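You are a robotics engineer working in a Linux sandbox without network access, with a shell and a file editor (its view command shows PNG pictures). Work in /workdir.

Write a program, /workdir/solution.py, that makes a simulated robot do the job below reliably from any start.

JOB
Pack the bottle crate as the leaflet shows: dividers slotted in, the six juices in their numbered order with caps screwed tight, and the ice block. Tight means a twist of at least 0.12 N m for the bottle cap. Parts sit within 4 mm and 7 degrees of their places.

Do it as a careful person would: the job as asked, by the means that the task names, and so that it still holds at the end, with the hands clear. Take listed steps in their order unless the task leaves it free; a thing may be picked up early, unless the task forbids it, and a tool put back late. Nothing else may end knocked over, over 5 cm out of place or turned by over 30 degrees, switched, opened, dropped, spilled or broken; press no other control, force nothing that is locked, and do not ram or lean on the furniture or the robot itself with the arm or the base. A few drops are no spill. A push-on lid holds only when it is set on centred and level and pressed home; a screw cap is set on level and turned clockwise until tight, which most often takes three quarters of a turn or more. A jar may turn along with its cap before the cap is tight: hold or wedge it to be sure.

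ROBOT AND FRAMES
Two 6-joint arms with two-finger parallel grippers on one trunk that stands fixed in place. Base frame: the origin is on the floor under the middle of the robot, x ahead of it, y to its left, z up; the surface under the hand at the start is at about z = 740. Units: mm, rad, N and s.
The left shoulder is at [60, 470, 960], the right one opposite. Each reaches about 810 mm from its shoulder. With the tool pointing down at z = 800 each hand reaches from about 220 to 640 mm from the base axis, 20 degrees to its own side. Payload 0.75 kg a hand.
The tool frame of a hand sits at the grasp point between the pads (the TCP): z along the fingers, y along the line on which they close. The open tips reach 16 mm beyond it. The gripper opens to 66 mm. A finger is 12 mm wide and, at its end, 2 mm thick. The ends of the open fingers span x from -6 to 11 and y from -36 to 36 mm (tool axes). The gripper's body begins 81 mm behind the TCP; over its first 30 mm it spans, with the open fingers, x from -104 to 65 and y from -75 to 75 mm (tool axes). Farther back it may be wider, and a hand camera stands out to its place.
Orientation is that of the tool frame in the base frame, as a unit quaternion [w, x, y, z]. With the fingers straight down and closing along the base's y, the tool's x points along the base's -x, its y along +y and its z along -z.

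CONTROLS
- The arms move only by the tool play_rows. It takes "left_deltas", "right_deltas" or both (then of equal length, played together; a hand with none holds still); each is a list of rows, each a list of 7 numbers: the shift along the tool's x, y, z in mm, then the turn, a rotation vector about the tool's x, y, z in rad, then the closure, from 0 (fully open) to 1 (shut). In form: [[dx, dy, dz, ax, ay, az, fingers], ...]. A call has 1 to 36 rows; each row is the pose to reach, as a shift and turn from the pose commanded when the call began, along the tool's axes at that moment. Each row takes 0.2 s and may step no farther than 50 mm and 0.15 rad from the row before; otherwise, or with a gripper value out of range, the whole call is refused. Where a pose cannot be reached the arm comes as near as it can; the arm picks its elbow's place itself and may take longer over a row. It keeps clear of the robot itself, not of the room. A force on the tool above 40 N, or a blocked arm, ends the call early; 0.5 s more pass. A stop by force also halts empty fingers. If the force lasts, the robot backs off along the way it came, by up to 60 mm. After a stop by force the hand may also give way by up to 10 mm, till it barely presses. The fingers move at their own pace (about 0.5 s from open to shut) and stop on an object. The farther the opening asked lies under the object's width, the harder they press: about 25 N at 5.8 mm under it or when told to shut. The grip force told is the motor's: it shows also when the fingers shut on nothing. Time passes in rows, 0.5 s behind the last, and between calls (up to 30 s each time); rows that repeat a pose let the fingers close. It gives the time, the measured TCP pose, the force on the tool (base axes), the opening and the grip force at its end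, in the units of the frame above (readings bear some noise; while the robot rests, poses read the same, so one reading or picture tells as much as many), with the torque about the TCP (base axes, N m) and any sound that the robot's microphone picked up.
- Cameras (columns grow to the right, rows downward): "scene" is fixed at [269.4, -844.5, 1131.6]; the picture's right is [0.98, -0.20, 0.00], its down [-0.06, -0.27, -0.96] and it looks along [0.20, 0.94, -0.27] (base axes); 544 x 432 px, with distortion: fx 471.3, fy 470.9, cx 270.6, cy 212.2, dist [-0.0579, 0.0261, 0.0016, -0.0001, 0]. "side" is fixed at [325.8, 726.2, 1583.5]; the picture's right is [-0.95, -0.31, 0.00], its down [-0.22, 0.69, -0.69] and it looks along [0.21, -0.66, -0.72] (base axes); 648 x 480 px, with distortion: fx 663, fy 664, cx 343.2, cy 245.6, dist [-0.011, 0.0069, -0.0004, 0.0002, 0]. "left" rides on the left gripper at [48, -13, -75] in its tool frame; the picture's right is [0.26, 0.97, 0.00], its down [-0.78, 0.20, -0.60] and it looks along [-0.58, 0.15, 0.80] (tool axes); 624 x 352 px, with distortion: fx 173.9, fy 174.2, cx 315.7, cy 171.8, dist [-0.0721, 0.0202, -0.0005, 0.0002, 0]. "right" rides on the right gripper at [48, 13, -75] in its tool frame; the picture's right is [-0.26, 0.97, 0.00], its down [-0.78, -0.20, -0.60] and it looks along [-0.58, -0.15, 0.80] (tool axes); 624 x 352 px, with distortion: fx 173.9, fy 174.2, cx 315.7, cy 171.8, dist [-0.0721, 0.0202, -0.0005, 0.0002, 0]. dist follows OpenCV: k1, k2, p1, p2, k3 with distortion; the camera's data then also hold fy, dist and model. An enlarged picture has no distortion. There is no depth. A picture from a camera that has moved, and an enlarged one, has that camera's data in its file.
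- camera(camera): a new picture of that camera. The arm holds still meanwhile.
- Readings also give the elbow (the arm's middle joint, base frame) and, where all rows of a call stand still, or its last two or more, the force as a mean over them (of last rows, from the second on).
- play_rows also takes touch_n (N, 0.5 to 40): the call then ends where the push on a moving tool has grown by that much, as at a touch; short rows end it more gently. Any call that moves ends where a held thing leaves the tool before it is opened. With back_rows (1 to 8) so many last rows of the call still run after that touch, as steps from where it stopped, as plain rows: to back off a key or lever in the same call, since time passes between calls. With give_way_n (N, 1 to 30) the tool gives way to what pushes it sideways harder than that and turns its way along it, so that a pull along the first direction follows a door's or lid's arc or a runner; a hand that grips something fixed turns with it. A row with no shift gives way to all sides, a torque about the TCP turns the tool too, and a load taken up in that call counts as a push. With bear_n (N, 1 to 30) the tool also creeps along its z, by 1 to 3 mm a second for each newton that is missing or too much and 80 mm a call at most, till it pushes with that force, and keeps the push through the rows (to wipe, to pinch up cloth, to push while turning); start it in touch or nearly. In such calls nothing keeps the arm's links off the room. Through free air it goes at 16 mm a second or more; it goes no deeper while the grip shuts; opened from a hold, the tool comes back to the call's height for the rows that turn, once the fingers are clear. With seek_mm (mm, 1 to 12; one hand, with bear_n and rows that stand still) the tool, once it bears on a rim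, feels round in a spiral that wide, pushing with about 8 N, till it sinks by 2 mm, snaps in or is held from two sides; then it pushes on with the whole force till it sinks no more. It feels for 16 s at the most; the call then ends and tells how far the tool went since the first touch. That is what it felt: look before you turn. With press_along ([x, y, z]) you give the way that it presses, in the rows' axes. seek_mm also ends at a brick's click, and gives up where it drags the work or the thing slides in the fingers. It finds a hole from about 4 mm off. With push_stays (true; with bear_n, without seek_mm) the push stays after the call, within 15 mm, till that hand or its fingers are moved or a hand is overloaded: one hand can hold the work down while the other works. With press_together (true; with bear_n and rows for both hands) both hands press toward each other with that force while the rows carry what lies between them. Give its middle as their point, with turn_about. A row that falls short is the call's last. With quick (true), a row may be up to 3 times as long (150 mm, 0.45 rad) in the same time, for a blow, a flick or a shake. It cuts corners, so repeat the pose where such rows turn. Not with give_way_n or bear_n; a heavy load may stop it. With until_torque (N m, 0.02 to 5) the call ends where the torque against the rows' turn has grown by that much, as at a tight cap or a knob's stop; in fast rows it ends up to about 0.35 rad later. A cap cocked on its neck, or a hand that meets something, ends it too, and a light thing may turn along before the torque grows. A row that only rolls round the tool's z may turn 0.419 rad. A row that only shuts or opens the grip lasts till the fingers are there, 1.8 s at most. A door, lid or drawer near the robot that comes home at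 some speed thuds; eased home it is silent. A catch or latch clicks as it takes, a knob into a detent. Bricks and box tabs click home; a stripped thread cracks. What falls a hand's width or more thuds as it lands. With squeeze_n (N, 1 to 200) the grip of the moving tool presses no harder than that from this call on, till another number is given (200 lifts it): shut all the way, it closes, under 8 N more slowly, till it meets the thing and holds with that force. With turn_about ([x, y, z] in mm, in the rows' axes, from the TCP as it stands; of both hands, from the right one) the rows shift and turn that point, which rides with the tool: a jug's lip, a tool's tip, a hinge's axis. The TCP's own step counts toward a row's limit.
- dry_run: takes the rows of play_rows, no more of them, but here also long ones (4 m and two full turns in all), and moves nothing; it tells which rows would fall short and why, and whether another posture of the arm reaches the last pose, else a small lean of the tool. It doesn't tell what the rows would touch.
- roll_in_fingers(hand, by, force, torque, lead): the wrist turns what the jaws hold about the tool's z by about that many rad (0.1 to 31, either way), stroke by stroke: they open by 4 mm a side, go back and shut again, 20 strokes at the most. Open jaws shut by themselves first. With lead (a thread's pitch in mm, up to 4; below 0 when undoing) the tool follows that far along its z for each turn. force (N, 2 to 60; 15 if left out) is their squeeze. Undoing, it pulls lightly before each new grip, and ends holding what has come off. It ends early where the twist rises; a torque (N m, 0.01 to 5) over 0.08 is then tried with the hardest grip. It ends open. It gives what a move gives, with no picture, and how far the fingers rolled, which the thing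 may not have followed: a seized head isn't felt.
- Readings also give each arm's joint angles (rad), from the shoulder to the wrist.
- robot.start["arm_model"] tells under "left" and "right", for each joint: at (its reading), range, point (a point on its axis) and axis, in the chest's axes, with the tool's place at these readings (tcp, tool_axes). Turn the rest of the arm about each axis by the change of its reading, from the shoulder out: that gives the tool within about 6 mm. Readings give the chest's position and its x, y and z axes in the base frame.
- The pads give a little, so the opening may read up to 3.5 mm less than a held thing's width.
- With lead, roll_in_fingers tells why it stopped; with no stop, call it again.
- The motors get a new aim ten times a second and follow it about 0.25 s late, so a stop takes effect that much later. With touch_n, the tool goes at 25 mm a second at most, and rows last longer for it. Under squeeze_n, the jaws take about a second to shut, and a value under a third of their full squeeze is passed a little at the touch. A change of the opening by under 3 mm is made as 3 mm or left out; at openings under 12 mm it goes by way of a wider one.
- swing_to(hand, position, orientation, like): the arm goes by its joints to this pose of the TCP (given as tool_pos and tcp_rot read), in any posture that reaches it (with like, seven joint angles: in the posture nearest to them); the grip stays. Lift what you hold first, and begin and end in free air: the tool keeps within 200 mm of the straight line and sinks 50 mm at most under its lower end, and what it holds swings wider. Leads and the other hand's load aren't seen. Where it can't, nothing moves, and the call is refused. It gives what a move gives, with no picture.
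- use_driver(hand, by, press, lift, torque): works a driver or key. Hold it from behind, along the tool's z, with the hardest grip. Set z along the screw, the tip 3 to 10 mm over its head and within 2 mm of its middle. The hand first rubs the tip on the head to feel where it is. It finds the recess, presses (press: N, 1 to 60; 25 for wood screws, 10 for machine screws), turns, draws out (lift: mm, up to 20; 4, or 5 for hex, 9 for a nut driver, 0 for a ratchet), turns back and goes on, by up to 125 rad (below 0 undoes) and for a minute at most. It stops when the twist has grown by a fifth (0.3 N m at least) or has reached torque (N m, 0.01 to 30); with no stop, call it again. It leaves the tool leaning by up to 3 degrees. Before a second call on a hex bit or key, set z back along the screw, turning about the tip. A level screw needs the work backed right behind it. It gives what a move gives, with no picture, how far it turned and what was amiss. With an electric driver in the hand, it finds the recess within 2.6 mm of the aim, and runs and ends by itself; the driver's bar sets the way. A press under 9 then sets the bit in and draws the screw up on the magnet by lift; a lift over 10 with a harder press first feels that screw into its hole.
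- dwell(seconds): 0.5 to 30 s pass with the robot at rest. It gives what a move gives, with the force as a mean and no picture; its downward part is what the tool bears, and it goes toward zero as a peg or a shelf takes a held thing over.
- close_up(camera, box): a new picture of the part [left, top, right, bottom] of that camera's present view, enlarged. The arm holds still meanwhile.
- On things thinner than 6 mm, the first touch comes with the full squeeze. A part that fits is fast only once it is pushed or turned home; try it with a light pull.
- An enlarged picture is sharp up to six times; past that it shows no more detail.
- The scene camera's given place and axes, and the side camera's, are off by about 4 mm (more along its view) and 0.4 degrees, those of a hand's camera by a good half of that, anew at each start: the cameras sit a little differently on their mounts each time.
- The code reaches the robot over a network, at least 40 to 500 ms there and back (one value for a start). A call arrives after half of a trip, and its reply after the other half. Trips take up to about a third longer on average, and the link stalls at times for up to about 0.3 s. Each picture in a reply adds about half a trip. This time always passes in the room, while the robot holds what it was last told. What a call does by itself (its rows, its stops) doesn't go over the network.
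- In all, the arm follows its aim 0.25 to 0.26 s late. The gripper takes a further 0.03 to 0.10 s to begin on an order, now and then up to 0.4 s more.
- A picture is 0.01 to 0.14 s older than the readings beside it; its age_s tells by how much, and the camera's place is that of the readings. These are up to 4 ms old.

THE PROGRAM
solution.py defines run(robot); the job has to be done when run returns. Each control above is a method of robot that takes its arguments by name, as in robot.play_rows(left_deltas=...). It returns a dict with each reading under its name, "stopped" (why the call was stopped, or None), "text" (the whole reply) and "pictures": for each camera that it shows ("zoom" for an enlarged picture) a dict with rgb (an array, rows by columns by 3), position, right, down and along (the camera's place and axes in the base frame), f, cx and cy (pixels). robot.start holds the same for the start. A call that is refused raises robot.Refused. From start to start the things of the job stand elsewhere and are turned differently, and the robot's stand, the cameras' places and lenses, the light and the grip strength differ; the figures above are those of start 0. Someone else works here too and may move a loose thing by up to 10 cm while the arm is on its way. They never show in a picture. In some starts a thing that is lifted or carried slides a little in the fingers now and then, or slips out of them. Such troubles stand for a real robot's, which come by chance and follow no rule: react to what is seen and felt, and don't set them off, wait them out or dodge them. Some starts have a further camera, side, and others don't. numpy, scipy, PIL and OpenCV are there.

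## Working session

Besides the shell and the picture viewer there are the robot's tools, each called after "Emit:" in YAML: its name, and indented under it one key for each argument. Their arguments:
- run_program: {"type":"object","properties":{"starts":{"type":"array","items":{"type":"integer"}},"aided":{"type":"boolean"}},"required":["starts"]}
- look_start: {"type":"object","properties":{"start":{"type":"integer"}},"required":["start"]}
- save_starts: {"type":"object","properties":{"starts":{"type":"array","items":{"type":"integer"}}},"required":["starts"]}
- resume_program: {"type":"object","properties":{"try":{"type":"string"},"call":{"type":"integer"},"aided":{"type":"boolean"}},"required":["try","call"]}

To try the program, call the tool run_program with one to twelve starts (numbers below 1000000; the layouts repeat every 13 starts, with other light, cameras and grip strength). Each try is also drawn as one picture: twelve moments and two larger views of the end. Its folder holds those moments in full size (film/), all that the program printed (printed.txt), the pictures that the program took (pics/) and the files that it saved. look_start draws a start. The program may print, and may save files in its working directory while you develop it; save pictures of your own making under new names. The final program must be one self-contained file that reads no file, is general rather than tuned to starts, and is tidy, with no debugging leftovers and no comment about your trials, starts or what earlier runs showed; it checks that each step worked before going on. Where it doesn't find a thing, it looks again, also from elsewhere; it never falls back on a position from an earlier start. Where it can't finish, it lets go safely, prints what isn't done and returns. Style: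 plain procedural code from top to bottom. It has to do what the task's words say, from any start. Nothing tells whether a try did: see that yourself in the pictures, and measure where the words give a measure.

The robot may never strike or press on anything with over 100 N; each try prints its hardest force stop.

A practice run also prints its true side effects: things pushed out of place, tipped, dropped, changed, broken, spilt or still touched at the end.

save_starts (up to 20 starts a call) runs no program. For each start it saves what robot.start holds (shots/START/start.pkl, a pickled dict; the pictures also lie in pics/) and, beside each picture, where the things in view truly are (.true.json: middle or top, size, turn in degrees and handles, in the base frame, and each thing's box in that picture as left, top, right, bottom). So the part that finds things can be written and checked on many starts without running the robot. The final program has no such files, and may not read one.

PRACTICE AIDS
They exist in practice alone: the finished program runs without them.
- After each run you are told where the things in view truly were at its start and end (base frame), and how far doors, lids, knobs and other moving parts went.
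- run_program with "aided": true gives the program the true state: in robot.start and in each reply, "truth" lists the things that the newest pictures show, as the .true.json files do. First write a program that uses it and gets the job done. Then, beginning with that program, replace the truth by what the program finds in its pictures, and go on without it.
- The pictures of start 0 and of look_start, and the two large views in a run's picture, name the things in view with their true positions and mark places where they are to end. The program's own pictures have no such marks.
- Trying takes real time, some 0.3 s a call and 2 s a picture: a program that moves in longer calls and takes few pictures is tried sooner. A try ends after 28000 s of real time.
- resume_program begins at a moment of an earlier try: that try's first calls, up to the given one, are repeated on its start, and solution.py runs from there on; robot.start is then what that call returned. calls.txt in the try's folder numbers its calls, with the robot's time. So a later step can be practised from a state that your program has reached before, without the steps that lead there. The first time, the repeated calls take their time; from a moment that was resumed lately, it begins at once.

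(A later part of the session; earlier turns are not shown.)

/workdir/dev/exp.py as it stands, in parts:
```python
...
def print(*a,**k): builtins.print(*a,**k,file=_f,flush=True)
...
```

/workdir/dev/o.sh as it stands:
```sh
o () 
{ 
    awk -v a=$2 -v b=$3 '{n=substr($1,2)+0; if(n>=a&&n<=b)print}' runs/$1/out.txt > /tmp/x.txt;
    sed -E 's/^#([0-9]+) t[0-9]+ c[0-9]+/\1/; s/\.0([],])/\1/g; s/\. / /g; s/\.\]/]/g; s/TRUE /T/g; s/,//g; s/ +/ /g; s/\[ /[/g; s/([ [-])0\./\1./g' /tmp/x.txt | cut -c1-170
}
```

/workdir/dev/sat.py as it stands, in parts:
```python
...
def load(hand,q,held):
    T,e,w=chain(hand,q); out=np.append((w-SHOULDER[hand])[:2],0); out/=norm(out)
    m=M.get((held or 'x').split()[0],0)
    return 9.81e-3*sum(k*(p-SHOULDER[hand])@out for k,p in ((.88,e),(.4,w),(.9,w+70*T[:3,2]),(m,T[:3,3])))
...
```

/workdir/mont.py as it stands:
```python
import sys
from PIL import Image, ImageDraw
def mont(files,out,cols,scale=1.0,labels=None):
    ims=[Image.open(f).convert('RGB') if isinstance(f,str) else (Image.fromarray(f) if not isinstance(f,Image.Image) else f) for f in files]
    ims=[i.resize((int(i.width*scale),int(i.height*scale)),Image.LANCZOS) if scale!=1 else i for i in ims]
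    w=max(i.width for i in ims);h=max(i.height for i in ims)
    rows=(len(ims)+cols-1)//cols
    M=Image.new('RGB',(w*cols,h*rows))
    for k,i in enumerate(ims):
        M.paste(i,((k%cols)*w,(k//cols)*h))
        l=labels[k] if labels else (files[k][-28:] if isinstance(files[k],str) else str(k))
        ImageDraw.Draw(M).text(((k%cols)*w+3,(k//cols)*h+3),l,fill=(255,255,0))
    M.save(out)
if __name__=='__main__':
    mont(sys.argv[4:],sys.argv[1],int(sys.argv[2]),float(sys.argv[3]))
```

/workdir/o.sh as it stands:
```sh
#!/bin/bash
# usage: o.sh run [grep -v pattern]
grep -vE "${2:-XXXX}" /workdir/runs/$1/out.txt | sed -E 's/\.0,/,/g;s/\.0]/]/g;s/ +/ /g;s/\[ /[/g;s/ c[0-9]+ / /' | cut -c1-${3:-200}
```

```bash
cd /workdir; cat dev/rec.py; python3 dev/rec.py 045_start47 508 531 v; . dev/o.sh; o 045_start47 505 531
```

```text
import pickle,numpy as np,sys
np.set_printoptions(precision=3,suppress=True,linewidth=200)
exec(open('/workdir/src/p1_base.py').read())
R=pickle.load(open('/workdir/runs/%s/rec.pkl'%sys.argv[1],'rb'))
for r in R:
    n,names,held,force,hand,before,q,cmd,lead,sag,fr,got,off,free=r
    if int(sys.argv[2])<=n<=int(sys.argv[3]):
        print(n,names,hand,held,force,'from',forward(hand,before)[:3,3].round(1),'want',forward(hand,q)[:3,3].round(1),'got',forward(hand,got)[:3,3].round(1),'cmd',forward(hand,cmd+off)[:3,3].round(1))
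        if len(sys.argv)>4: print('    q',q,'got',got,'lead',lead[:3],'sag',sag[:3],'fr',fr[:3])
508 ['slide', 'approach', 'pick'] right None [-0.1, 1.3, 2.8] from [ 278.9 -184.   803.6] want [ 277.8 -185.4  760.1] got [ 278.1 -183.7  763.9] cmd [ 278.6 -184.4  761.2]
    q [ 0.917  0.451  2.072 -0.     0.619  2.23 ] got [ 0.921  0.439  2.073 -0.004  0.62   2.241] lead [-1.  1.  1.] sag [0.    0.015 0.004] fr [0.001 0.012 0.005]
509 ['slide', 'settle', 'approach'] right None [-1.5, -0.9, 0.7] from [ 278.1 -183.7  763.9] want [ 277.8 -185.4  760.1] got [ 277.6 -185.3  760.4] cmd [ 279.6 -184.6  758.2]
    q [ 0.917  0.451  2.072 -0.     0.619  2.23 ] got [ 0.92   0.449  2.073 -0.005  0.618  2.23 ] lead [-1.     1.    -0.093] sag [0.    0.015 0.004] fr [0.001 0.012 0.005]
511 ['slide', 'carry', 'pick'] right cap 6 [-0.4, -1.0, -3.6] from [ 277.6 -186.   759.4] want [ 277.6 -186.   789.4] got [ 278.3 -184.9  792.8] cmd [ 282.7 -179.4  801.2]
    q [ 0.918  0.371  2.068 -0.002  0.704  2.223] got [ 0.918  0.363  2.065 -0.002  0.711  2.222] lead [-1. -1. -1.] sag [0.    0.015 0.005] fr [0.001 0.012 0.006]
513 ['travel', 'set_cap_on', 'cap_next_bottle'] right cap 6 [-2.2, -6.1, 0.2] from [ 278.3 -184.9  792.8] want [270.7 -74.7 914.2] got [270.8 -74.5 918.6] cmd [271.5 -70.3 920.1]
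    q [ 1.08   0.377  1.545  0.002  1.218 -2.65 ] got [ 1.081  0.369  1.542 -0.001  1.223 -2.65 ] lead [ 1.  1. -1.] sag [0.    0.018 0.007] fr [0.001 0.014 0.008]
514 ['travel', 'watch', 'look_into_crate'] left None [-8.3, 3.8, 0.0] from [ 290.4  399.6 1044.8] want [407.9  61.2 940.9] got [408.6  62.8 939.7] cmd [409.3  59.3 949.3]
    q [ 0.548  0.844  0.977  1.001  1.663 -1.918] got [ 0.547  0.841  0.984  0.994  1.659 -1.921] lead [ 1.  1. -1.] sag [0.    0.024 0.009] fr [0.001 0.017 0.008]
517 ['slide', 'carry', 'line_up'] right cap 6 [2.4, 5.0, 0.4] from [271.  -73.2 919. ] want [266.6 -75.9 908.2] got [266.6 -75.7 908.9] cmd [267.3 -74.9 913.8]
    q [ 1.098  0.37   1.576 -0.023  1.186 -2.626] got [ 1.101  0.372  1.572 -0.031  1.192 -2.627] lead [1.    0.288 1.   ] sag [0.    0.017 0.007] fr [0.001 0.014 0.008]
518 ['slide', 'settle', 'line_up'] right cap 6 [2.6, 5.6, 0.7] from [266.6 -75.7 908.9] want [266.6 -75.9 908.2] got [266.4 -75.3 910.2] cmd [267.4 -74.5 918.8]
    q [ 1.098  0.37   1.576 -0.023  1.186 -2.626] got [ 1.102  0.366  1.577 -0.03   1.184 -2.617] lead [-1.    -0.701  1.   ] sag [0.    0.017 0.007] fr [0.001 0.014 0.008]
519 ['slide', 'settle', 'line_up'] right cap 6 [-0.9, -1.7, 0.6] from [266.4 -75.3 910.2] want [266.6 -75.9 908.2] got [265.  -76.1 910.2] cmd [267.5 -75.2 910.4]
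    q [ 1.098  0.37   1.576 -0.023  1.186 -2.626] got [ 1.1    0.365  1.578 -0.022  1.189 -2.624] lead [-1.     1.     0.482] sag [0.    0.017 0.007] fr [0.001 0.014 0.008]
522 ['slide', 'carry', 'hook_over'] right cap 6 [3.6, 4.3, -0.4] from [265.  -76.1 910.2] want [271.8 -85.2 903. ] got [271.6 -84.6 907.9] cmd [273.2 -83.5 915.6]
    q [ 0.945  0.293  1.749  0.328  0.994 -2.957] got [ 0.951  0.283  1.745  0.312  0.999 -2.95 ] lead [-1. -1.  1.] sag [0.    0.016 0.007] fr [0.001 0.013 0.008]
523 ['slide', 'settle', 'hook_over'] right cap 6 [-0.4, -0.1, 1.7] from [271.6 -84.6 907.9] want [271.8 -85.2 903. ] got [271.6 -84.3 906.1] cmd [273.1 -84.7 903.8]
    q [ 0.945  0.293  1.749  0.328  0.994 -2.957] got [ 0.943  0.286  1.751  0.338  0.991 -2.962] lead [-1.  1.  1.] sag [0.    0.016 0.006] fr [0.001 0.013 0.008]
524 ['slide', 'settle', 'hook_over'] right cap 6 [-3.2, -3.7, -0.2] from [271.6 -84.3 906.1] want [271.8 -85.2 903. ] got [272.1 -86.4 902.3] cmd [273.9 -83.4 904. ]
    q [ 0.945  0.293  1.749  0.328  0.994 -2.957] got [ 0.945  0.294  1.749  0.319  0.997 -2.957] lead [ 0.097  1.    -0.504] sag [0.    0.016 0.006] fr [0.001 0.013 0.008]
525 ['slide', 'carry', 'hook_over'] right cap 6 [0.5, 0.0, 1.7] from [272.1 -86.4 902.3] want [271.8 -84.7 895. ] got [272.8 -83.9 899. ] cmd [272.1 -84.  896.1]
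    q [ 0.945  0.306  1.759  0.333  0.972 -2.965] got [ 0.948  0.301  1.751  0.321  0.979 -2.959] lead [-0.466  1.     1.   ] sag [0.    0.016 0.006] fr [0.001 0.013 0.008]
526 ['slide', 'carry', 'hook_over'] right cap 6 [0.1, -1.4, 1.5] from [272.8 -83.9 899. ] want [268.5 -79.7 893.5] got [268.9 -80.  896.1] cmd [268.  -78.5 894.5]
    q [ 0.959  0.315  1.751  0.332  0.967 -2.952] got [ 0.961  0.309  1.75   0.32   0.97  -2.943] lead [1. 1. 1.] sag [0.    0.016 0.006] fr [0.001 0.013 0.008]
527 ['slide', 'carry', 'hook_over'] right cap 6 [-2.6, -5.3, 0.6] from [268.9 -80.  896.1] want [266.8 -77.1 891.1] got [268.2 -76.  896.3] cmd [269.2 -73.4 896.5]
    q [ 1.006  0.335  1.711  0.213  0.999 -2.836] got [ 1.008  0.326  1.706  0.203  1.002 -2.826] lead [ 1.  1. -1.] sag [0.    0.016 0.006] fr [0.001 0.013 0.008]
528 ['slide', 'carry', 'hook_over'] right cap 6 [-2.7, -4.6, 2.2] from [268.2 -76.  896.3] want [265.3 -74.7 888.3] got [266.9 -73.5 894.2] cmd [267.5 -70.8 893.8]
    q [ 1.077  0.376  1.64   0.037  1.08  -2.672] got [ 1.078  0.367  1.634  0.031  1.084 -2.669] lead [ 1.  1. -1.] sag [0.    0.017 0.006] fr [0.001 0.014 0.008]
529 ['slide', 'carry', 'hook_over'] right cap 6 [-1.8, -4.8, 9.9] from [266.9 -73.5 894.2] want [266.4 -76.1 882.5] got [268.5 -72.1 893.4] cmd [268.6 -72.1 887.9]
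    q [ 1.099  0.4    1.623 -0.026  1.103 -2.622] got [ 1.103  0.385  1.607 -0.037  1.112 -2.62 ] lead [ 1.  1. -1.] sag [0.    0.017 0.006] fr [0.001 0.014 0.008]
506 refind cap 6 right <277.5 -184.4 741.1 y-.3 t0.5> .89 107 moved [.8 2 1.1] T[278 -189 748] y95.0 t0 err [-.5 4.6 1.1] 84.7
509 at grip cap 6 [.1 -.2 -.2] [-.2 -.1 -.3]
510 shut cap 6 31.70 32.10
516 held cap 6 [.76 .74] 2 in hand [-0 -.3 .4] [0 -0 0] T[272 -76 907] y37.0 t1 err [-.3 2.8 1.2] 71.5 T[269 -78 810] y-94.0 t0 err [.5 3 1.6] -.6
516 line up [-1.4 5 10.7] [-.9 .9 0 ]
521 held cap 6 [.82 .76] 2 in hand [.2 .2 -.1] [-0 -0 -0] T[266 -79 898] y37.0 t2 err [.4 3 1.2] 71.5 T[269 -78 810] y-94.0 t0 err [.4 3 .9] -3.2
521 line up [-.4 -.6 2.7] [-.4 -.1 0 ]
525 stage [1.1 .8 4 ] low [.6 -.8 0 ]
526 stage [.5 -.2 2.6] low [.6 -.8 0 ]
527 stage [1.4 1.1 5.2] low [.6 -.8 0 ]
528 stage [1.7 1.3 5.9] low [.6 -.8 0 ]
529 stage [2 4.1 11 ] low [.6 -.8 0 ]
529 hooked [2 4.1 11 ] [-1.8 -4.8 9.9]
531 held cap 6 [.75 .76] 2 in hand [-.3 -.3 -.2] [-0 -0 0] T[270 -75 882] y37.0 t1 err [-.5 4 .5] 71.8 T[269 -78 810] y-94.0 t0 err [-.6 3.2 1.3] .2
531 sits [-3.8 2.3 7.8] 3.37
531 REHOOK
```

```bash
cd /workdir; cat > dev/resid.py <<'E'
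import pickle,numpy as np,sys,glob
np.set_printoptions(precision=1,suppress=True,linewidth=200)
exec(open('/workdir/src/p1_base.py').read())
for d in sorted(glob.glob('/workdir/runs/04[0-5]_*')):
    try: R=pickle.load(open(d+'/rec.pkl','rb'))
    except: continue
    out=[]
    for hand in ('left','right'):
        rows=[]
        for r in R:
            n,names,held,force,h,before,q,cmd,lead,sag,fr,got,off,free=r
            if h!=hand or not free or np.abs(got-q).max()>0.03: continue
            way=np.trunc(np.clip((q-before)/0.012,-1,1))
            rows.append((n,q,way,got-q,(cmd+off-q+sag-lead*fr)))
        for j in (1,2,3,4):
            e=np.array([(r[3][j]-r[4][j])*1e3 for r in rows if r[2][j]]); w=np.array([r[2][j] for r in rows if r[2][j]])
            if len(e)<20: continue
            res=[]
            for a in (0,0.2,0.35,0.5):
                b=0;x=[]
                for v in e: x.append(v-b); b+=a*(v-b)
                res.append(np.sqrt(np.mean(np.square(x))))
            # per direction
            for a in (0.35,):
                b={1:0,-1:0};x=[]
                for v,ww in zip(e,w): x.append(v-b[ww]); b[ww]+=a*(v-b[ww])
                res.append(np.sqrt(np.mean(np.square(x))))
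            out.append('%s%d %s'%(hand[0],j,np.array(res)))
    print(d[-11:],' '.join(out[:3]+out[4:7]))
E
python3 dev/resid.py
```

```text
040_start24 l1 [10.2  8.5  7.8  7.4  7.7] l2 [4.  4.1 4.2 4.4 4.2] l3 [5.3 5.3 5.5 5.8 5.4] r1 [5.4 4.1 3.8 3.7 4.1] r2 [4.6 4.9 5.2 5.5 5.1] r3 [6.  6.2 6.2 6.2 6.3]
040_start26 l1 [4.2 4.4 4.6 4.9 4.6] l2 [6.1 6.2 6.6 7.  6.4] l3 [4.7 5.1 5.4 5.7 5.3] r1 [3.6 3.8 3.9 4.1 3.9] r2 [6.  6.1 6.3 6.6 6.4] r3 [5.8 5.8 5.9 6.1 5.9]
040_start28 l1 [4.9 5.2 5.3 5.4 5.5] l2 [7.3 7.5 7.7 7.9 7.9] l3 [5.2 5.3 5.3 5.3 4.9] r1 [4.2 4.3 4.4 4.5 4.5] r2 [7.4 7.5 7.6 7.8 8. ] r3 [7.  4.4 4.3 4.3 4.7]
040_start32 l1 [4.  4.  4.1 4.3 4.3] l2 [6.3 6.4 6.6 6.7 6.7] l3 [5.7 5.7 5.9 6.2 5.9] r1 [3.7 3.9 4.  4.1 3.9] r2 [6.3 6.5 6.7 6.9 6.7] r3 [4.3 3.7 3.7 3.8 3.6]
041_start24 l1 [4.6 4.2 4.1 4.2 4.3] l2 [5.8 5.4 5.4 5.6 5.5] l3 [4.1 4.4 4.6 4.8 4.5] r1 [11.2 10.   9.5  9.3  9.2] r2 [10.5  9.6  9.2  8.8  9. ] r3 [5.5 5.8 6.1 6.3 6.1]
041_start25 l1 [5.  5.1 5.2 5.4 5.1] l2 [8.1 8.4 8.6 9.  8.7] l3 [4.3 4.4 4.5 4.7 4.7] r1 [4.8 4.8 4.8 4.9 5.2] r2 [8.4 8.4 8.6 8.9 8.7] r3 [4.9 5.1 5.3 5.4 5.1]
041_start27 l1 [3.2 3.3 3.5 3.7 3.4] l2 [4.6 4.7 4.8 5.  4.9] l3 [5.6 5.5 5.5 5.5 5.7] r1 [3.6 3.6 3.7 3.9 3.6] r2 [5.6 5.7 5.8 5.9 6.1] r3 [6.7 6.9 7.  7.  7.2]
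041_start29 l1 [5.2 5.6 5.9 6.2 5.9] l2 [7.5 7.8 8.  8.3 8. ] l3 [2.7 2.9 3.1 3.3 2.9] r1 [4.4 4.6 4.7 4.9 4.5] r2 [6.8 6.8 7.  7.2 7.4] r3 [3.6 3.6 3.7 3.8 3.9]
042_start24 r1 [2.8 2.9 3.1 3.2 2.9] r2 [5.  5.4 5.6 5.7 5.5] r4 [4.9 5.3 5.5 5.7 5.5]
042_start29 l1 [6.7 7.2 7.5 7.9 7.1] l2 [5.3 5.3 5.5 5.7 5.7] l4 [5.1 5.3 5.6 6.  5.7] r2 [9.1 8.  8.2 8.5 8.3] r4 [7.4 5.8 6.  6.2 6.2]
042_start30 l1 [3.5 3.8 4.  4.3 3.9] l2 [5.1 5.3 5.4 5.6 5.8] l3 [3.8 3.4 3.4 3.5 3.3] r1 [3.4 3.6 3.7 3.8 3.8] r2 [5.5 5.8 6.  6.2 6.1] r3 [3.5 3.9 4.1 4.5 3.8]
042_start31 l1 [3.5 3.6 3.7 4.  3.6] l2 [3.7 3.7 3.8 4.1 3.6] l4 [3.  3.2 3.4 3.7 3.3] r2 [5.7 6.1 6.3 6.5 6.2] r3 [3.5 3.3 3.4 3.6 3.5] r4 [4.7 4.8 5.  5.3 5.1]
042_start33 l1 [3.2 3.3 3.5 3.8 3.6] l2 [5.  5.1 5.4 5.7 5.3] l4 [4.9 4.7 4.9 5.1 5. ] r2 [6.9 7.3 7.6 8.  7.8] r3 [3.7 3.9 4.2 4.5 3.7] r4 [5.5 5.8 6.  6.3 5.7]
042_start34 l1 [6.1 6.5 6.7 7.  6.9] l2 [5.  5.2 5.5 5.7 5.3] l4 [5.1 5.3 5.4 5.6 5.1] r2 [9.  8.3 8.3 8.3 8.7] r3 [8.3 5.5 5.1 5.  5.9] r4 [6.6 6.1 6.1 6.2 6.3]
042_start35 l1 [5.2 5.1 5.2 5.5 5.5] l2 [7.4 7.  7.3 7.6 7.6] l4 [4.7 5.1 5.2 5.3 5.3] r2 [10.5 10.5 11.  11.5 11.3] r4 [6.4 6.4 6.9 7.3 6.8]
042_start36 l1 [3.7 3.9 4.2 4.4 4. ] l2 [5.9 6.3 6.5 6.7 6.3] l4 [4.5 4.6 4.9 5.2 4.7] r2 [5.7 5.9 6.2 6.4 6.1] r3 [5.  5.2 5.4 5.7 5.4] r4 [3.6 3.7 3.8 4.  3.9]
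043_start37 l1 [5.  5.2 5.4 5.6 5.5] l2 [8.1 8.4 8.6 8.8 8.9] l3 [6.3 5.1 5.1 5.1 5.2] r1 [5.3 5.3 5.5 5.7 5.5] r2 [8.9 8.6 8.9 9.4 9. ] r3 [4.3 4.5 4.7 4.8 4.9]
043_start43 l1 [5.2 5.3 5.4 5.6 5.2] l2 [7.7 7.7 7.9 8.1 8. ] l3 [5.1 4.9 5.  5.2 4.9] r1 [5.2 5.  5.1 5.2 5.1] r2 [6.9 6.7 6.8 7.  7.1] r3 [3.6 3.7 3.9 4.1 3.7]
043_start44 l1 [4.5 4.7 4.8 4.9 4.9] l2 [5.6 5.3 5.3 5.4 5.7] l3 [5.2 5.4 5.5 5.6 5.6] r1 [4.  4.1 4.3 4.5 4.3] r2 [6.5 6.8 7.1 7.4 7.1] r3 [5.1 5.  4.9 4.9 5.2]
043_start46 l1 [3.7 3.9 4.  4.2 4. ] l2 [5.8 6.2 6.5 6.8 6.5] l3 [6.1 6.  6.  6.2 6.2] r1 [3.9 3.9 4.  4.1 4.1] r2 [5.8 5.8 6.  6.3 6. ] r3 [5.  5.2 5.4 5.6 5.6]
/044_start7 
045_start47 l1 [4.3 4.5 4.6 4.7 4.7] l2 [5.5 5.5 5.7 5.9 5.8] l3 [4.7 5.1 5.3 5.6 5.2] r1 [6.7 5.2 5.2 5.3 5.4] r2 [7.8 7.1 7.3 7.6 7.4] r3 [7.3 5.4 5.5 5.6 5.4]
045_start48 l1 [3.8 3.9 4.1 4.3 4.1] l2 [6.6 6.7 6.9 7.1 6.9] l3 [6.4 6.3 6.2 6.1 6.7] r1 [4.  4.2 4.4 4.6 4.4] r2 [7.4 7.7 7.9 8.3 8.1] r3 [6.4 6.7 6.9 7.2 6.8]
045_start49 l1 [3.5 3.6 3.8 3.9 3.8] l2 [4.8 4.9 5.1 5.3 5.1] l3 [6.2 6.  6.2 6.4 6.2] r1 [3.  3.1 3.2 3.3 3. ] r2 [5.2 5.4 5.5 5.7 5.6] r3 [5.6 5.6 5.9 6.1 5.7]
045_start50 l1 [3.6 3.7 3.8 3.9 3.8] l2 [6.1 6.1 6.2 6.3 6.5] l3 [7.4 6.4 6.  5.9 7. ] r1 [3.8 3.6 3.6 3.8 3.7] r2 [5.8 5.8 6.  6.2 6.1] r3 [8.6 8.6 8.6 8.9 9.3]
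```

```bash
cd /workdir; cat > dev/resid2.py <<'E'
import pickle,numpy as np,sys,glob
np.set_printoptions(precision=1,suppress=True,linewidth=200)
exec(open('/workdir/src/p1_base.py').read())
R=pickle.load(open('/workdir/runs/%s/rec.pkl'%sys.argv[1],'rb'))
rows=[]
for r in R:
    n,names,held,force,h,before,q,cmd,lead,sag,fr,got,off,free=r
    if h!=sys.argv[2] or not free or np.abs(got-q).max()>0.03: continue
    way=np.trunc(np.clip((q-before)/0.012,-1,1))
    rows.append((n,q,way,got-q-(cmd+off-q+sag-lead*fr),sag,fr))
for i in range(0,len(rows),20):
    p=rows[i:i+20]
    print(p[0][0],'q1 %.2f'%np.mean([r[1][1] for r in p]),*['j%d %5.1f/%5.1f'%(j,*[np.mean([r[3][j]*1e3 for r in p if r[2][j]==w] or [np.nan]) for w in (1,-1)]) for j in range(5)],np.mean([r[4][1:3] for r in p],0)*1e3,np.mean([r[5][1:3] for r in p],0)*1e3)
E
python3 dev/resid2.py 045_start47 right; grep -E "STOP|SHORT" runs/045_start47/out.txt | cut -c1-150;  python3 dev/resid2.py 045_start48 right; grep -n "fix_aim" src/*.py
```

```text
12 q1 0.40 j0   1.9/ -1.3 j1  -0.0/  2.0 j2  -2.6/  2.5 j3  -0.1/ -0.8 j4  -2.8/ -2.2 [17.3  9.8] [13.5  7.2]
88 q1 0.75 j0   4.9/  1.7 j1  -0.5/ -1.9 j2  -1.3/  0.1 j3   0.5/ -1.4 j4  -0.4/  1.7 [22.6  9.1] [17.3  7.4]
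149 q1 0.67 j0   0.8/  1.7 j1   2.5/  3.3 j2  -9.7/ -2.3 j3  -1.1/  1.8 j4   0.6/  6.0 [21.1  8.8] [15.7  8.4]
218 q1 0.32 j0   1.3/  4.6 j1  -1.5/  2.4 j2  -6.2/ -6.6 j3  -2.5/ -1.7 j4   3.9/  3.2 [18.9  8.7] [14.2 10.2]
341 q1 0.26 j0   1.3/  4.8 j1 -10.4/ -4.1 j2  -4.1/ -0.4 j3 -11.8/ -0.8 j4   4.5/  0.9 [15.3  6.3] [12.2  7.8]
540 q1 0.33 j0   3.3/  4.0 j1  -7.2/ -7.0 j2  -5.0/ -9.4 j3 -11.8/ -4.8 j4   2.7/  5.1 [15.8  5.9] [13.1  8.4]
599 q1 0.34 j0   2.8/  4.6 j1  -6.7/ -4.6 j2  -7.1/ -5.5 j3  -4.6/ -7.8 j4   8.2/  2.7 [14.7  5. ] [12.9  8.4]
661 q1 0.43 j0   2.6/  3.7 j1  -6.1/ -9.5 j2  -1.8/ -3.9 j3  -9.4/  nan j4   2.9/  4.9 [15.2  4.9] [14.1  8.6]
714 q1 0.42 j0   6.6/  3.7 j1  -5.9/ -6.7 j2  -2.9/ -8.9 j3 -12.0/ -5.3 j4   7.6/  1.7 [15.  5.] [14.2  8.9]
771 q1 0.40 j0   6.4/  0.9 j1  -7.3/ -4.7 j2  -3.6/ -5.8 j3  -1.4/  nan j4   1.5/  2.8 [13.9  4.4] [13.8  8.6]
832 q1 0.63 j0   7.5/  3.2 j1  -5.2/ -4.3 j2  -5.0/-22.0 j3  -9.9/  nan j4   9.8/  5.7 [15.5  4.1] [16.1  8.6]
891 q1 0.57 j0   4.3/  5.7 j1  -5.9/ -3.2 j2  -0.7/  0.3 j3  -6.9/-12.4 j4   3.4/ -4.2 [14.9  3.9] [16.   9.1]
1015 q1 0.69 j0   5.0/  4.5 j1  -4.6/ -8.2 j2  -1.5/ -7.7 j3  -6.0/ -7.6 j4   2.5/  0.9 [15.   3.7] [16.9  8.6]
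1078 q1 0.45 j0   6.9/  4.8 j1  -0.1/ -2.4 j2  -0.6/ -4.4 j3  -4.0/ -6.2 j4   5.0/  3.6 [14.1  4.1] [16.   9.9]
1120 q1 0.20 j0   2.2/ 19.2 j1   nan/ -5.7 j2  -4.6/ -4.4 j3   3.0/ -9.6 j4   6.1/  nan [11.6  4. ] [13.2  9.8]
#196 t364 c84 STOPPED play_rows stopped in row 4 (left hand): the held thing left the tool; the commanded pose is now the measured one
#196 t367 c84 STOP None
#419 t728 c188 STOPPED play_rows stopped in row 1 (left hand): the held thing left the tool; the commanded pose is now the measured one
#419 t730 c188 STOP None
3 q1 0.41 j0  -1.4/ -0.3 j1  -0.6/  0.9 j2  -0.5/  2.3 j3   1.6/  3.6 j4  -2.1/  0.4 [17.9  9.4] [12.6  7.7]
100 q1 0.82 j0   0.2/  0.5 j1   1.1/ -1.3 j2  -2.5/ -1.4 j3  -7.5/ -3.8 j4   2.0/  2.0 [21.9  9.1] [16.   8.5]
132 q1 0.69 j0   4.5/ -1.1 j1   4.0/ -2.0 j2   4.2/ -0.8 j3   0.7/ -2.2 j4  -2.1/ -2.3 [21.7  9.6] [15.4  8.7]
177 q1 0.75 j0  -1.0/ -0.7 j1  -7.7/ -2.3 j2   1.3/ 15.1 j3  -2.6/  nan j4  -4.9/ -1.2 [22.4  9.8] [15.5  8.6]
218 q1 0.27 j0  -1.7/ -1.2 j1  -2.6/  2.4 j2  -3.4/ -4.1 j3  -1.8/  7.4 j4   1.4/ -0.1 [15.2  8.5] [10.7  7.7]
584 q1 0.55 j0  -1.2/  0.7 j1   0.2/ -1.0 j2  -4.0/ -6.3 j3  -9.6/ -2.3 j4   2.7/  2.9 [19.4  8.2] [13.8  8.4]
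663 q1 0.57 j0   0.5/  0.0 j1  -4.9/ -0.2 j2   0.4/ -1.1 j3  -3.8/  5.2 j4   0.0/ -3.8 [19.6  8.3] [14.   8.9]
837 q1 0.81 j0   0.0/  2.0 j1  -1.0/  0.4 j2  -0.1/  1.1 j3  -2.4/ -7.4 j4  -1.2/ -0.4 [22.   8.6] [16.  9.]
915 q1 0.70 j0  -0.6/  2.3 j1   3.9/  0.2 j2  -1.5/ -9.9 j3   0.1/  2.6 j4   4.0/  7.1 [21.2  8.5] [15.5  9.6]
src/p4_arm.py:101:                fix_aim(hand)
src/p4_arm.py:137:def fix_aim(hand):
src/p5_plan.py:190:        fix_aim(hand)
```

```bash
cd /workdir; . dev/o.sh; o 045_start48 566 597; o 045_start48 664 689; python3 dev/rec.py 045_start48 570 579 v | cut -c1-200
```

```text
566 held cap 6 [.71 .73] 2 in hand [-1 -.1 .5] [0 -0 -0] T[336 -60 905] y86.0 t0 err [1.1 -1.3 .3] -76.1 T[334 -66 810] y-68.0 t0 err [2.2 -1.1 .2] 2.7
566 line up [-.2 6.5 9.6] [.2 -.5 -0 ]
570 held cap 6 [.82 .75] 2 in hand [-.2 -.1 .3] [0 -0 -0] T[337 -67 895] y86.0 t1 err [1.1 -1.3 -.1] -75.9 T[334 -66 810] y-68.0 t0 err [2.6 -1.3 .1] 3.2
570 line up [-.9 -.1 -.4] [-.2 .2 -0 ]
574 stage [1.6 -.2 1 ] low [.5 -.9 -0 ]
575 stage [3 .2 1.3] low [.5 -.9 -0 ]
576 stage [2.4 -1.2 3.2] low [.5 -.9 -0 ]
577 stage [2.4 -.6 5.1] low [.5 -.9 -0 ]
578 stage [2.8 2.6 10.4] low [.5 -.9 -0 ]
578 hooked [2.8 2.6 10.4] [-3.7 -5.3 9.5]
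580 held cap 6 [.61 .75] 2 in hand [-.7 -.3 .2] [-0 -0 0] T[340 -64 880] y84.0 t9 err [.7 -.9 .1] -73.9 T[335 -65 810] y-69.0 t0 err [1.6 -.6 .6] 1.6
580 sits [2.3 .1 6.7] 2.15
580 REHOOK
583 held cap 6 [.85 .74] 2 in hand [3.1 .2 .3] [-1 -13.4 -.2] T[340 -65 896] y84.0 t13 err [1.3 -1.3 -.5] -73.9 T[335 -65 810] y-69.0 t0 err [1.5 -1.5 .7] 2.8
583 line up [.5 -1.2 -1.1] [-5.7 12.6 -0 ]
587 held cap 6 [.84 .76] 2 in hand [.1 .3 -.6] [0 -0 0] T[337 -65 897] y83.0 t3 err [1.2 -1.1 .2] -73.2 T[335 -65 810] y-69.0 t0 err [1.5 -1.2 .7] 1.4
587 line up [.5 -.8 1.1] [.5 .7 0 ]
590 stage [.8 .7 1.4] low [.5 -.9 0 ]
591 stage [3.1 .1 2.2] low [.5 -.9 0 ]
592 stage [3.4 -1 3.1] low [.5 -.9 0 ]
593 stage [1 -.9 .4] low [.5 -.9 0 ]
594 stage [1.5 .8 3.1] low [.5 -.9 0 ]
594 hooked [1.5 .8 3.1] [-3.6 -4.5 .7]
597 held cap 6 [.73 .6] 2 in hand [.8 -.1 -.9] [0 -0 0] T[338 -64 874] y83.0 t3 err [2 -.5 1.6] -73.2 T[337 -64 810] y-69.0 t1 err [1.4 -2 .9] -5.1
597 sits [.9 1 1 ] .55
666 held cap 5 [.73 .57] 2 in hand [-.2 -.1 .3] [0 -0 0] T[334 -68 869] y75.0 t0 err [52.7 17.8 26 ] 84.4 T[385 -48 810] y109.0 t0 err [1.9 -1.5 .6] 5.5
666 line up [1.7 .7 -.7] [-0 -0 0]
670 stage [.1 .1 -.4] low [.4 -.9 -0 ]
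671 stage [2.7 -.4 1.1] low [.4 -.9 -0 ]
672 stage [2.8 -1.6 3.1] low [.4 -.9 -0 ]
673 stage [2.6 -.7 6.1] low [.4 -.9 -0 ]
674 stage [2.9 1.2 10.1] low [.4 -.9 -0 ]
674 hooked [2.9 1.2 10.1] [-4.8 -5.5 8.1]
676 held cap 5 [.83 .7] 2 in hand [1 0 .2] [.1 -6.6 -4.7] T[334 -68 869] y75.0 t0 err [57.5 19.3 11.8] 89.0 T[385 -48 810] y109.0 t0 err [1.3 -.7 .5] .2
676 sits [-2.5 -.7 7.2] 5.38
676 REHOOK
679 held cap 5 [.84 .67] 2 in hand [.2 -0 -.5] [0 0 0] T[334 -68 869] y75.0 t0 err [54.3 19 28.1] 88.9 T[385 -48 810] y109.0 t0 err [1.3 -.6 -.4] -.1
679 line up [-.4 -.6 2.1] [.3 -.1 0 ]
683 stage [.4 0 .8] low [.4 -.9 -0 ]
684 stage [3.1 -1.9 1.5] low [.4 -.9 -0 ]
685 stage [2.7 -1.8 3.7] low [.4 -.9 -0 ]
686 stage [2.5 -.3 5.2] low [.4 -.9 -0 ]
687 stage [.1 2.1 3.5] low [.4 -.9 -0 ]
687 hooked [.1 2.1 3.5] [-5.3 -5.6 2.3]
689 held cap 5 [.76 .72] 2 in hand [0 0 0] [0 -0 0] T[334 -68 869] y75.0 t0 err [54 21 4.6] 88.8 T[387 -46 810] y109.0 t0 err [.8 -.7 .3] -3.1
689 sits [.6 -.3 -.2] .66
571 ['slide', 'carry', 'hook_over'] right cap 6 [5.7, 5.8, -0.1] from [336.6 -68.2 905.8] want [342.3 -77.4 901.6] got [344.6 -77.3 903.1] cmd [344.6 -75.4 917.3]
    q [ 0.823  0.444  1.517  0.343  1.101 -2.946] got [ 0.824  0.444  1.51   0.332  1.103 -2.944] lead [-1. -1.  1.] sag [0.    0.019 0.009] fr [0.002 0.013 0.008]
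572 ['slide', 'settle', 'hook_over'] right cap 6 [5.3, 4.8, -1.6] from [344.6 -77.3 903.1] want [342.3 -77.4 901.6] got [341.1 -77.4 901.3] cmd [342.4 -75.5 915.7]
    q [ 0.823  0.444  1.517  0.343  1.101 -2.946] got [ 0.823  0.444  1.52   0.348  1.101 -2.947] lead [-1. -1.  1.] sag [0.    0.019 0.009] fr [0.002 0.013 0.009]
573 ['slide', 'settle', 'hook_over'] right cap 6 [-1.6, -0.2, -2.2] from [341.1 -77.4 901.3] want [342.3 -77.4 901.6] got [343.4 -76.6 902.8] cmd [349.3 -73.  919. ]
    q [ 0.823  0.444  1.517  0.343  1.101 -2.946] got [ 0.823  0.443  1.515  0.343  1.098 -2.951] lead [-1.    -0.516 -1.   ] sag [0.    0.019 0.009] fr [0.002 0.013 0.009]
574 ['slide', 'carry', 'hook_over'] right cap 6 [1.2, 0.8, 1.5] from [343.4 -76.6 902.8] want [342.  -76.9 893.6] got [343.6 -77.1 894.6] cmd [342.6 -75.4 896.6]
    q [ 0.824  0.455  1.528  0.347  1.08  -2.953] got [ 0.823  0.454  1.526  0.343  1.078 -2.952] lead [0.027 1.    1.   ] sag [0.    0.019 0.009] fr [0.002 0.013 0.008]
575 ['slide', 'carry', 'hook_over'] right cap 6 [-3.9, -5.8, 0.1] from [343.6 -77.1 894.6] want [339.2 -71.6 892.2] got [342.2 -71.4 893.5] cmd [342.6 -65.7 900.2]
    q [ 0.837  0.463  1.519  0.346  1.077 -2.941] got [ 0.833  0.465  1.511  0.343  1.079 -2.942] lead [ 1.  1. -1.] sag [0.    0.019 0.009] fr [0.002 0.013 0.008]
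576 ['slide', 'carry', 'hook_over'] right cap 6 [-3.3, -5.5, 2.7] from [342.2 -71.4 893.5] want [337.7 -68.8 889.9] got [340.1 -70.  893.1] cmd [340.8 -64.9 897.5]
    q [ 0.879  0.484  1.474  0.237  1.112 -2.843] got [ 0.874  0.477  1.475  0.236  1.112 -2.844] lead [ 1.  1. -1.] sag [0.    0.019 0.009] fr [0.002 0.014 0.009]
577 ['slide', 'carry', 'hook_over'] right cap 6 [-3.5, -5.9, 3.6] from [340.1 -70.  893.1] want [336.4 -66.4 887.1] got [338.8 -67.  892.3] cmd [339.3 -62.2 894.9]
    q [ 0.943  0.527  1.395  0.071  1.196 -2.707] got [ 0.938  0.517  1.393  0.072  1.198 -2.708] lead [ 1.  1. -1.] sag [0.    0.02  0.009] fr [0.002 0.014 0.009]
578 ['slide', 'carry', 'hook_over'] right cap 6 [-3.7, -5.3, 9.5] from [338.8 -67.  892.3] want [337.2 -67.9 881.3] got [340.  -65.3 891.7] cmd [340.  -63.7 888.9]
    q [ 0.963  0.549  1.375  0.01   1.22  -2.666] got [ 0.96   0.533  1.366  0.014  1.22  -2.67 ] lead [ 1.  1. -1.] sag [0.    0.02  0.009] fr [0.002 0.014 0.009]
```

```bash
cd /workdir; python3 dev/rec.py 045_start47 185 205 | grep -E "\] right" | cut -c1-200; echo; python3 dev/rec.py 045_start47 405 430 | grep -E "\] right" | cut -c1-200; sed -n 165,205p src/p5_plan.py
```

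```text
201 ['slide', 'back_off', 'recover'] right None [-7.6, -7.4, -0.4] from [362.6 -52.2 843.6] want [385.7 -63.5 899.6] got [385.2 -62.4 900.7] cmd [387.6 -61.7 907.3]

409 ['travel', 'watch', 'look_into_crate'] right None [1.2, 0.5, 1.8] from [140.6 -38.  971.9] want [ 296.9 -200.3  965.4] got [ 296.8 -200.3  967.9] cmd [ 298.  -200.7  965.9]
    return None


def loaded_fingers(opening, kind=None, grip=None):
    fingers = finger_balls(opening)
    return fingers if kind is None else np.vstack([fingers, moved_balls(inv(grip), THING_BALLS[kind])])


def resting_pose(hand):
    return tool_at((290, 400 * SIDE[hand], 1040), -0.25 * SIDE[hand])


def make_room(hand, path):
    """Send the other arm to rest if it is near these joint angles."""
    other = coarse_arm(OTHER[hand], joints(OTHER[hand]))
    if any(gap_between_arms(coarse_arm(hand, q), other) < 35 for q in path):
        if norm(tool(OTHER[hand])[:3, 3] - resting_pose(OTHER[hand])[:3, 3]) > 30:
            travel(OTHER[hand], resting_pose(OTHER[hand]), polite=False)


def travel(hand, goal, polite=True):
    """Go to the goal through free air."""
    arm = arms[hand]
    fingers = loaded_fingers(width(hand), world[arm["held"]]["kind"], arm["grip"]) if arm["held"] else finger_balls(width(hand))
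    for _ in range(2):
        fix_aim(hand)
        path = find_way(hand, joints(hand), goal, fingers, others_than())
        if path is None:
            raise Trouble(f"the {hand} arm finds no free way")
        if polite:
            make_room(hand, path)
        stopped = follow(hand, path) if path else None
        if stopped and "out of reach" not in stopped:
            break
        if norm(tool(hand)[:3, 3] - goal[:3, 3]) < 20 and angle_between(tool(hand), goal) < 0.1:
            return
        trace("OFF GOAL", tool(hand)[:3, 3] - goal[:3, 3], angle_between(tool(hand), goal))  #DBG
        arm["aim_known"] = False
    raise Trouble(f"the {hand} arm was held up on its way: {stopped}")
```

```bash
cd /workdir; . dev/o.sh; grep -n "CHECKPOINT" runs/045_start50/out.txt | tail -4; o 045_start50 790 880 | head -60
```

```text
366:#790 t1272 c258 CHECKPOINT cap 2
491:#999 t1543 c345 CHECKPOINT setback
497:#1024 t1578 c357 CHECKPOINT recovered
521:#1058 t1642 c371 CHECKPOINT ice
790 capped bottle 6 2 116.22 .91 .75 T[306 9 869] y-51.0 t0 err [-1.4 1.4 .6] -53.6 T[306 9 810] y-14.0 t0 err [-1.6 .5 -.6] .7 T[325 -38 773] y75.0 t0 err [-2.1 .5 -.2] 
790 CHECKPOINT cap 2
790 plan ice right lean 54.00 cost 3.06 drop .00 <370.0 140.0 740.0 y20.8 t0.0> [] draw [0 0 0]
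792 refind ice right <637.0 -46.1 738.7 y21.0 t0.3> .99 174 moved [5 2.2 -1.3] T[631 -48 784] y-159.0 t0 err [5.8 1.9 -1.3] -.0
795 at grip ice [-.4 .4 .6] [.2 .2 -0 ]
796 shut ice 21.40 25.90
799 held ice [.91] 1 in hand [2.4 .1 -6.7] [.2 .5 -0 ] T[359 136 805] y-159.0 t1 err [-.3 1.4 -.5] -.1
801 set down ice <368.5 140.8 739.9 y21.0 t0.2> [-1.2 -1.8 3.4]
803 plan ice left lean .00 cost 1.03 drop 27.00 <345.1 44.5 745.5 y-15.0 t0.7> [] draw [0 0 0]
807 refind ice left <367.9 143.1 733.7 y21.0 t0.4> 1.00 174 moved [-.5 2.3 -6.3] T[369 141 784] y-159.0 t0 err [-1 1.8 -6.3] .0
811 at grip ice [1.7 1.8 1 ] [-.7 .1 0 ]
812 shut ice 21.90 25.80
818 held ice [.95] 2 in hand [.4 .7 -.6] [-.9 -2.9 0 ] T[343 42 937] y166.0 t3 err [2.6 4.6 -6.1] -.8
818 line up [3.3 5.6 2.4] [.6 -3.5 .3]
821 held ice [.96] 2 in hand [-.3 -.1 -2.6] [-.1 1.2 0 ] T[342 36 934] y165.0 t4 err [1.1 4.2 -3.7] -.3
821 line up [-.1 -3.8 -.6] [.6 1.1 -.4]
824 held ice [.94] 2 in hand [0 -0 -.2] [0 -.3 -0 ] T[343 42 935] y166.0 t4 err [1.6 3.7 -2.6] -.7
824 line up [-0 .4 1 ] [-0 -.2 .2]
825 lowered 74.00 [-.6 1 -2.5] [.6 -.1 -.3]
827 held ice [.92] 2 in hand [.2 0 2.6] [.1 -1.1 0 ] T[342 42 857] y165.0 t4 err [2 4 -5] .1
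827 line up [.3 -2.2 -4.9] [0 -.9 .1]
832 held ice [.82] 2 in hand [.1 0 .5] [0 -.4 -0 ] T[343 45 861] y165.0 t5 err [2.3 4.2 -5.6] .1
832 line up [.3 -3.2 -2.5] [0 -.4 -0 ]
837 held ice [.72] 2 in hand [-2 -.6 -2.5] [-.1 -.7 -0 ] T[346 48 865] y165.0 t5 err [4.5 2.3 -4.1] .1
837 line up [4.3 -3 1.3] [.5 -.5 0 ]
842 held ice [.74] 2 in hand [0 -.1 -.2] [-0 0 -0] T[344 51 866] y166.0 t6 err [3.8 2.6 -4.2] -.7
842 line up [.6 -2.7 3.4] [-.3 -.1 -.1]
846 lowered 53.00 [.8 -3.2 8.8] [-1.1 1.9 13.2]
846 CAUGHT .00
849 held ice [.82] 2 in hand [2.2 -1.4 -4.1] [.3 1.2 0 ] T[347 50 868] y165.0 t1 err [-.5 1.2 .3] .3
849 line up [-.5 -8.1 9.7] [-1.1 .6 .1]
852 held ice [.85] 2 in hand [-.1 -.1 -.5] [-0 -.2 0 ] T[349 58 857] y165.0 t1 err [-.4 .8 1.3] .1
852 line up [.8 3.2 2.4] [0 -.2 -0 ]
857 held ice [.89] 2 in hand [-0 .1 .2] [0 -.4 -0 ] T[348 55 855] y165.0 t1 err [-.1 .2 1 ] .1
857 line up [.2 -2.7 -3.5] [.5 -.6 .1]
861 refind crate left <325.9 -27.4 741.4 y74.9 t0.3> .62 86 moved [-.8 -1.7 1.4] T[325 -38 773] y75.0 t0 err [.8 10.8 1.4] -.1
862 held ice [.88] 2 in hand [0 -0 .1] [-0 .1 0 ] T[352 56 861] y165.0 t0 err [-.6 1 .2] -.0
862 line up [3.3 2 1.8] [-.3 -.1 -0 ]
866 lowered 53.00 [1.3 -2.9 11.8] [-2.1 1.3 19.4]
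866 CAUGHT .00
869 held ice [.8] 2 in hand [-0 -.3 -.2] [-.1 .6 0 ] T[350 52 866] y165.0 t1 err [-.7 .1 .2] -.2
869 line up [2.6 -2.3 7.4] [-.6 -.1 -.3]
873 held ice [.86] 2 in hand [0 -0 -.1] [-0 .1 0 ] T[348 55 857] y165.0 t2 err [-.4 .1 1.1] .2
873 line up [-.3 -2.1 -.5] [.2 -.1 .1]
876 refind crate left <325.8 -27.6 739.2 y74.9 t0.2> .67 90 moved [-.6 -1.6 -.8] T[325 -38 773] y75.0 t0 err [.8 10.5 -.8] -.1
877 held ice [.84] 2 in hand [0 0 .1] [.1 -.1 -0 ] T[350 58 858] y165.0 t1 err [-1.2 -.5 0 ] -.1
877 line up [.2 1.7 0 ] [-0 -.1 -.3]
```

```bash
cd /workdir; ls runs/045_start50 | grep -E "_(82[1-9]|83[0-9]|84[0-9])_" ; python3 mont.py m.png 1 1.0 runs/045_start50/o*_824_fit*.jpg runs/045_start50/o*_827_fit*.jpg runs/045_start50/o*_837_fit*.jpg
```

```text
o108_821_fitice.jpg
o109_824_fitice.jpg
o110_827_fitice.jpg
o111_832_fitice.jpg
o112_837_fitice.jpg
o113_842_fitice.jpg
o114_849_fitice.jpg
```

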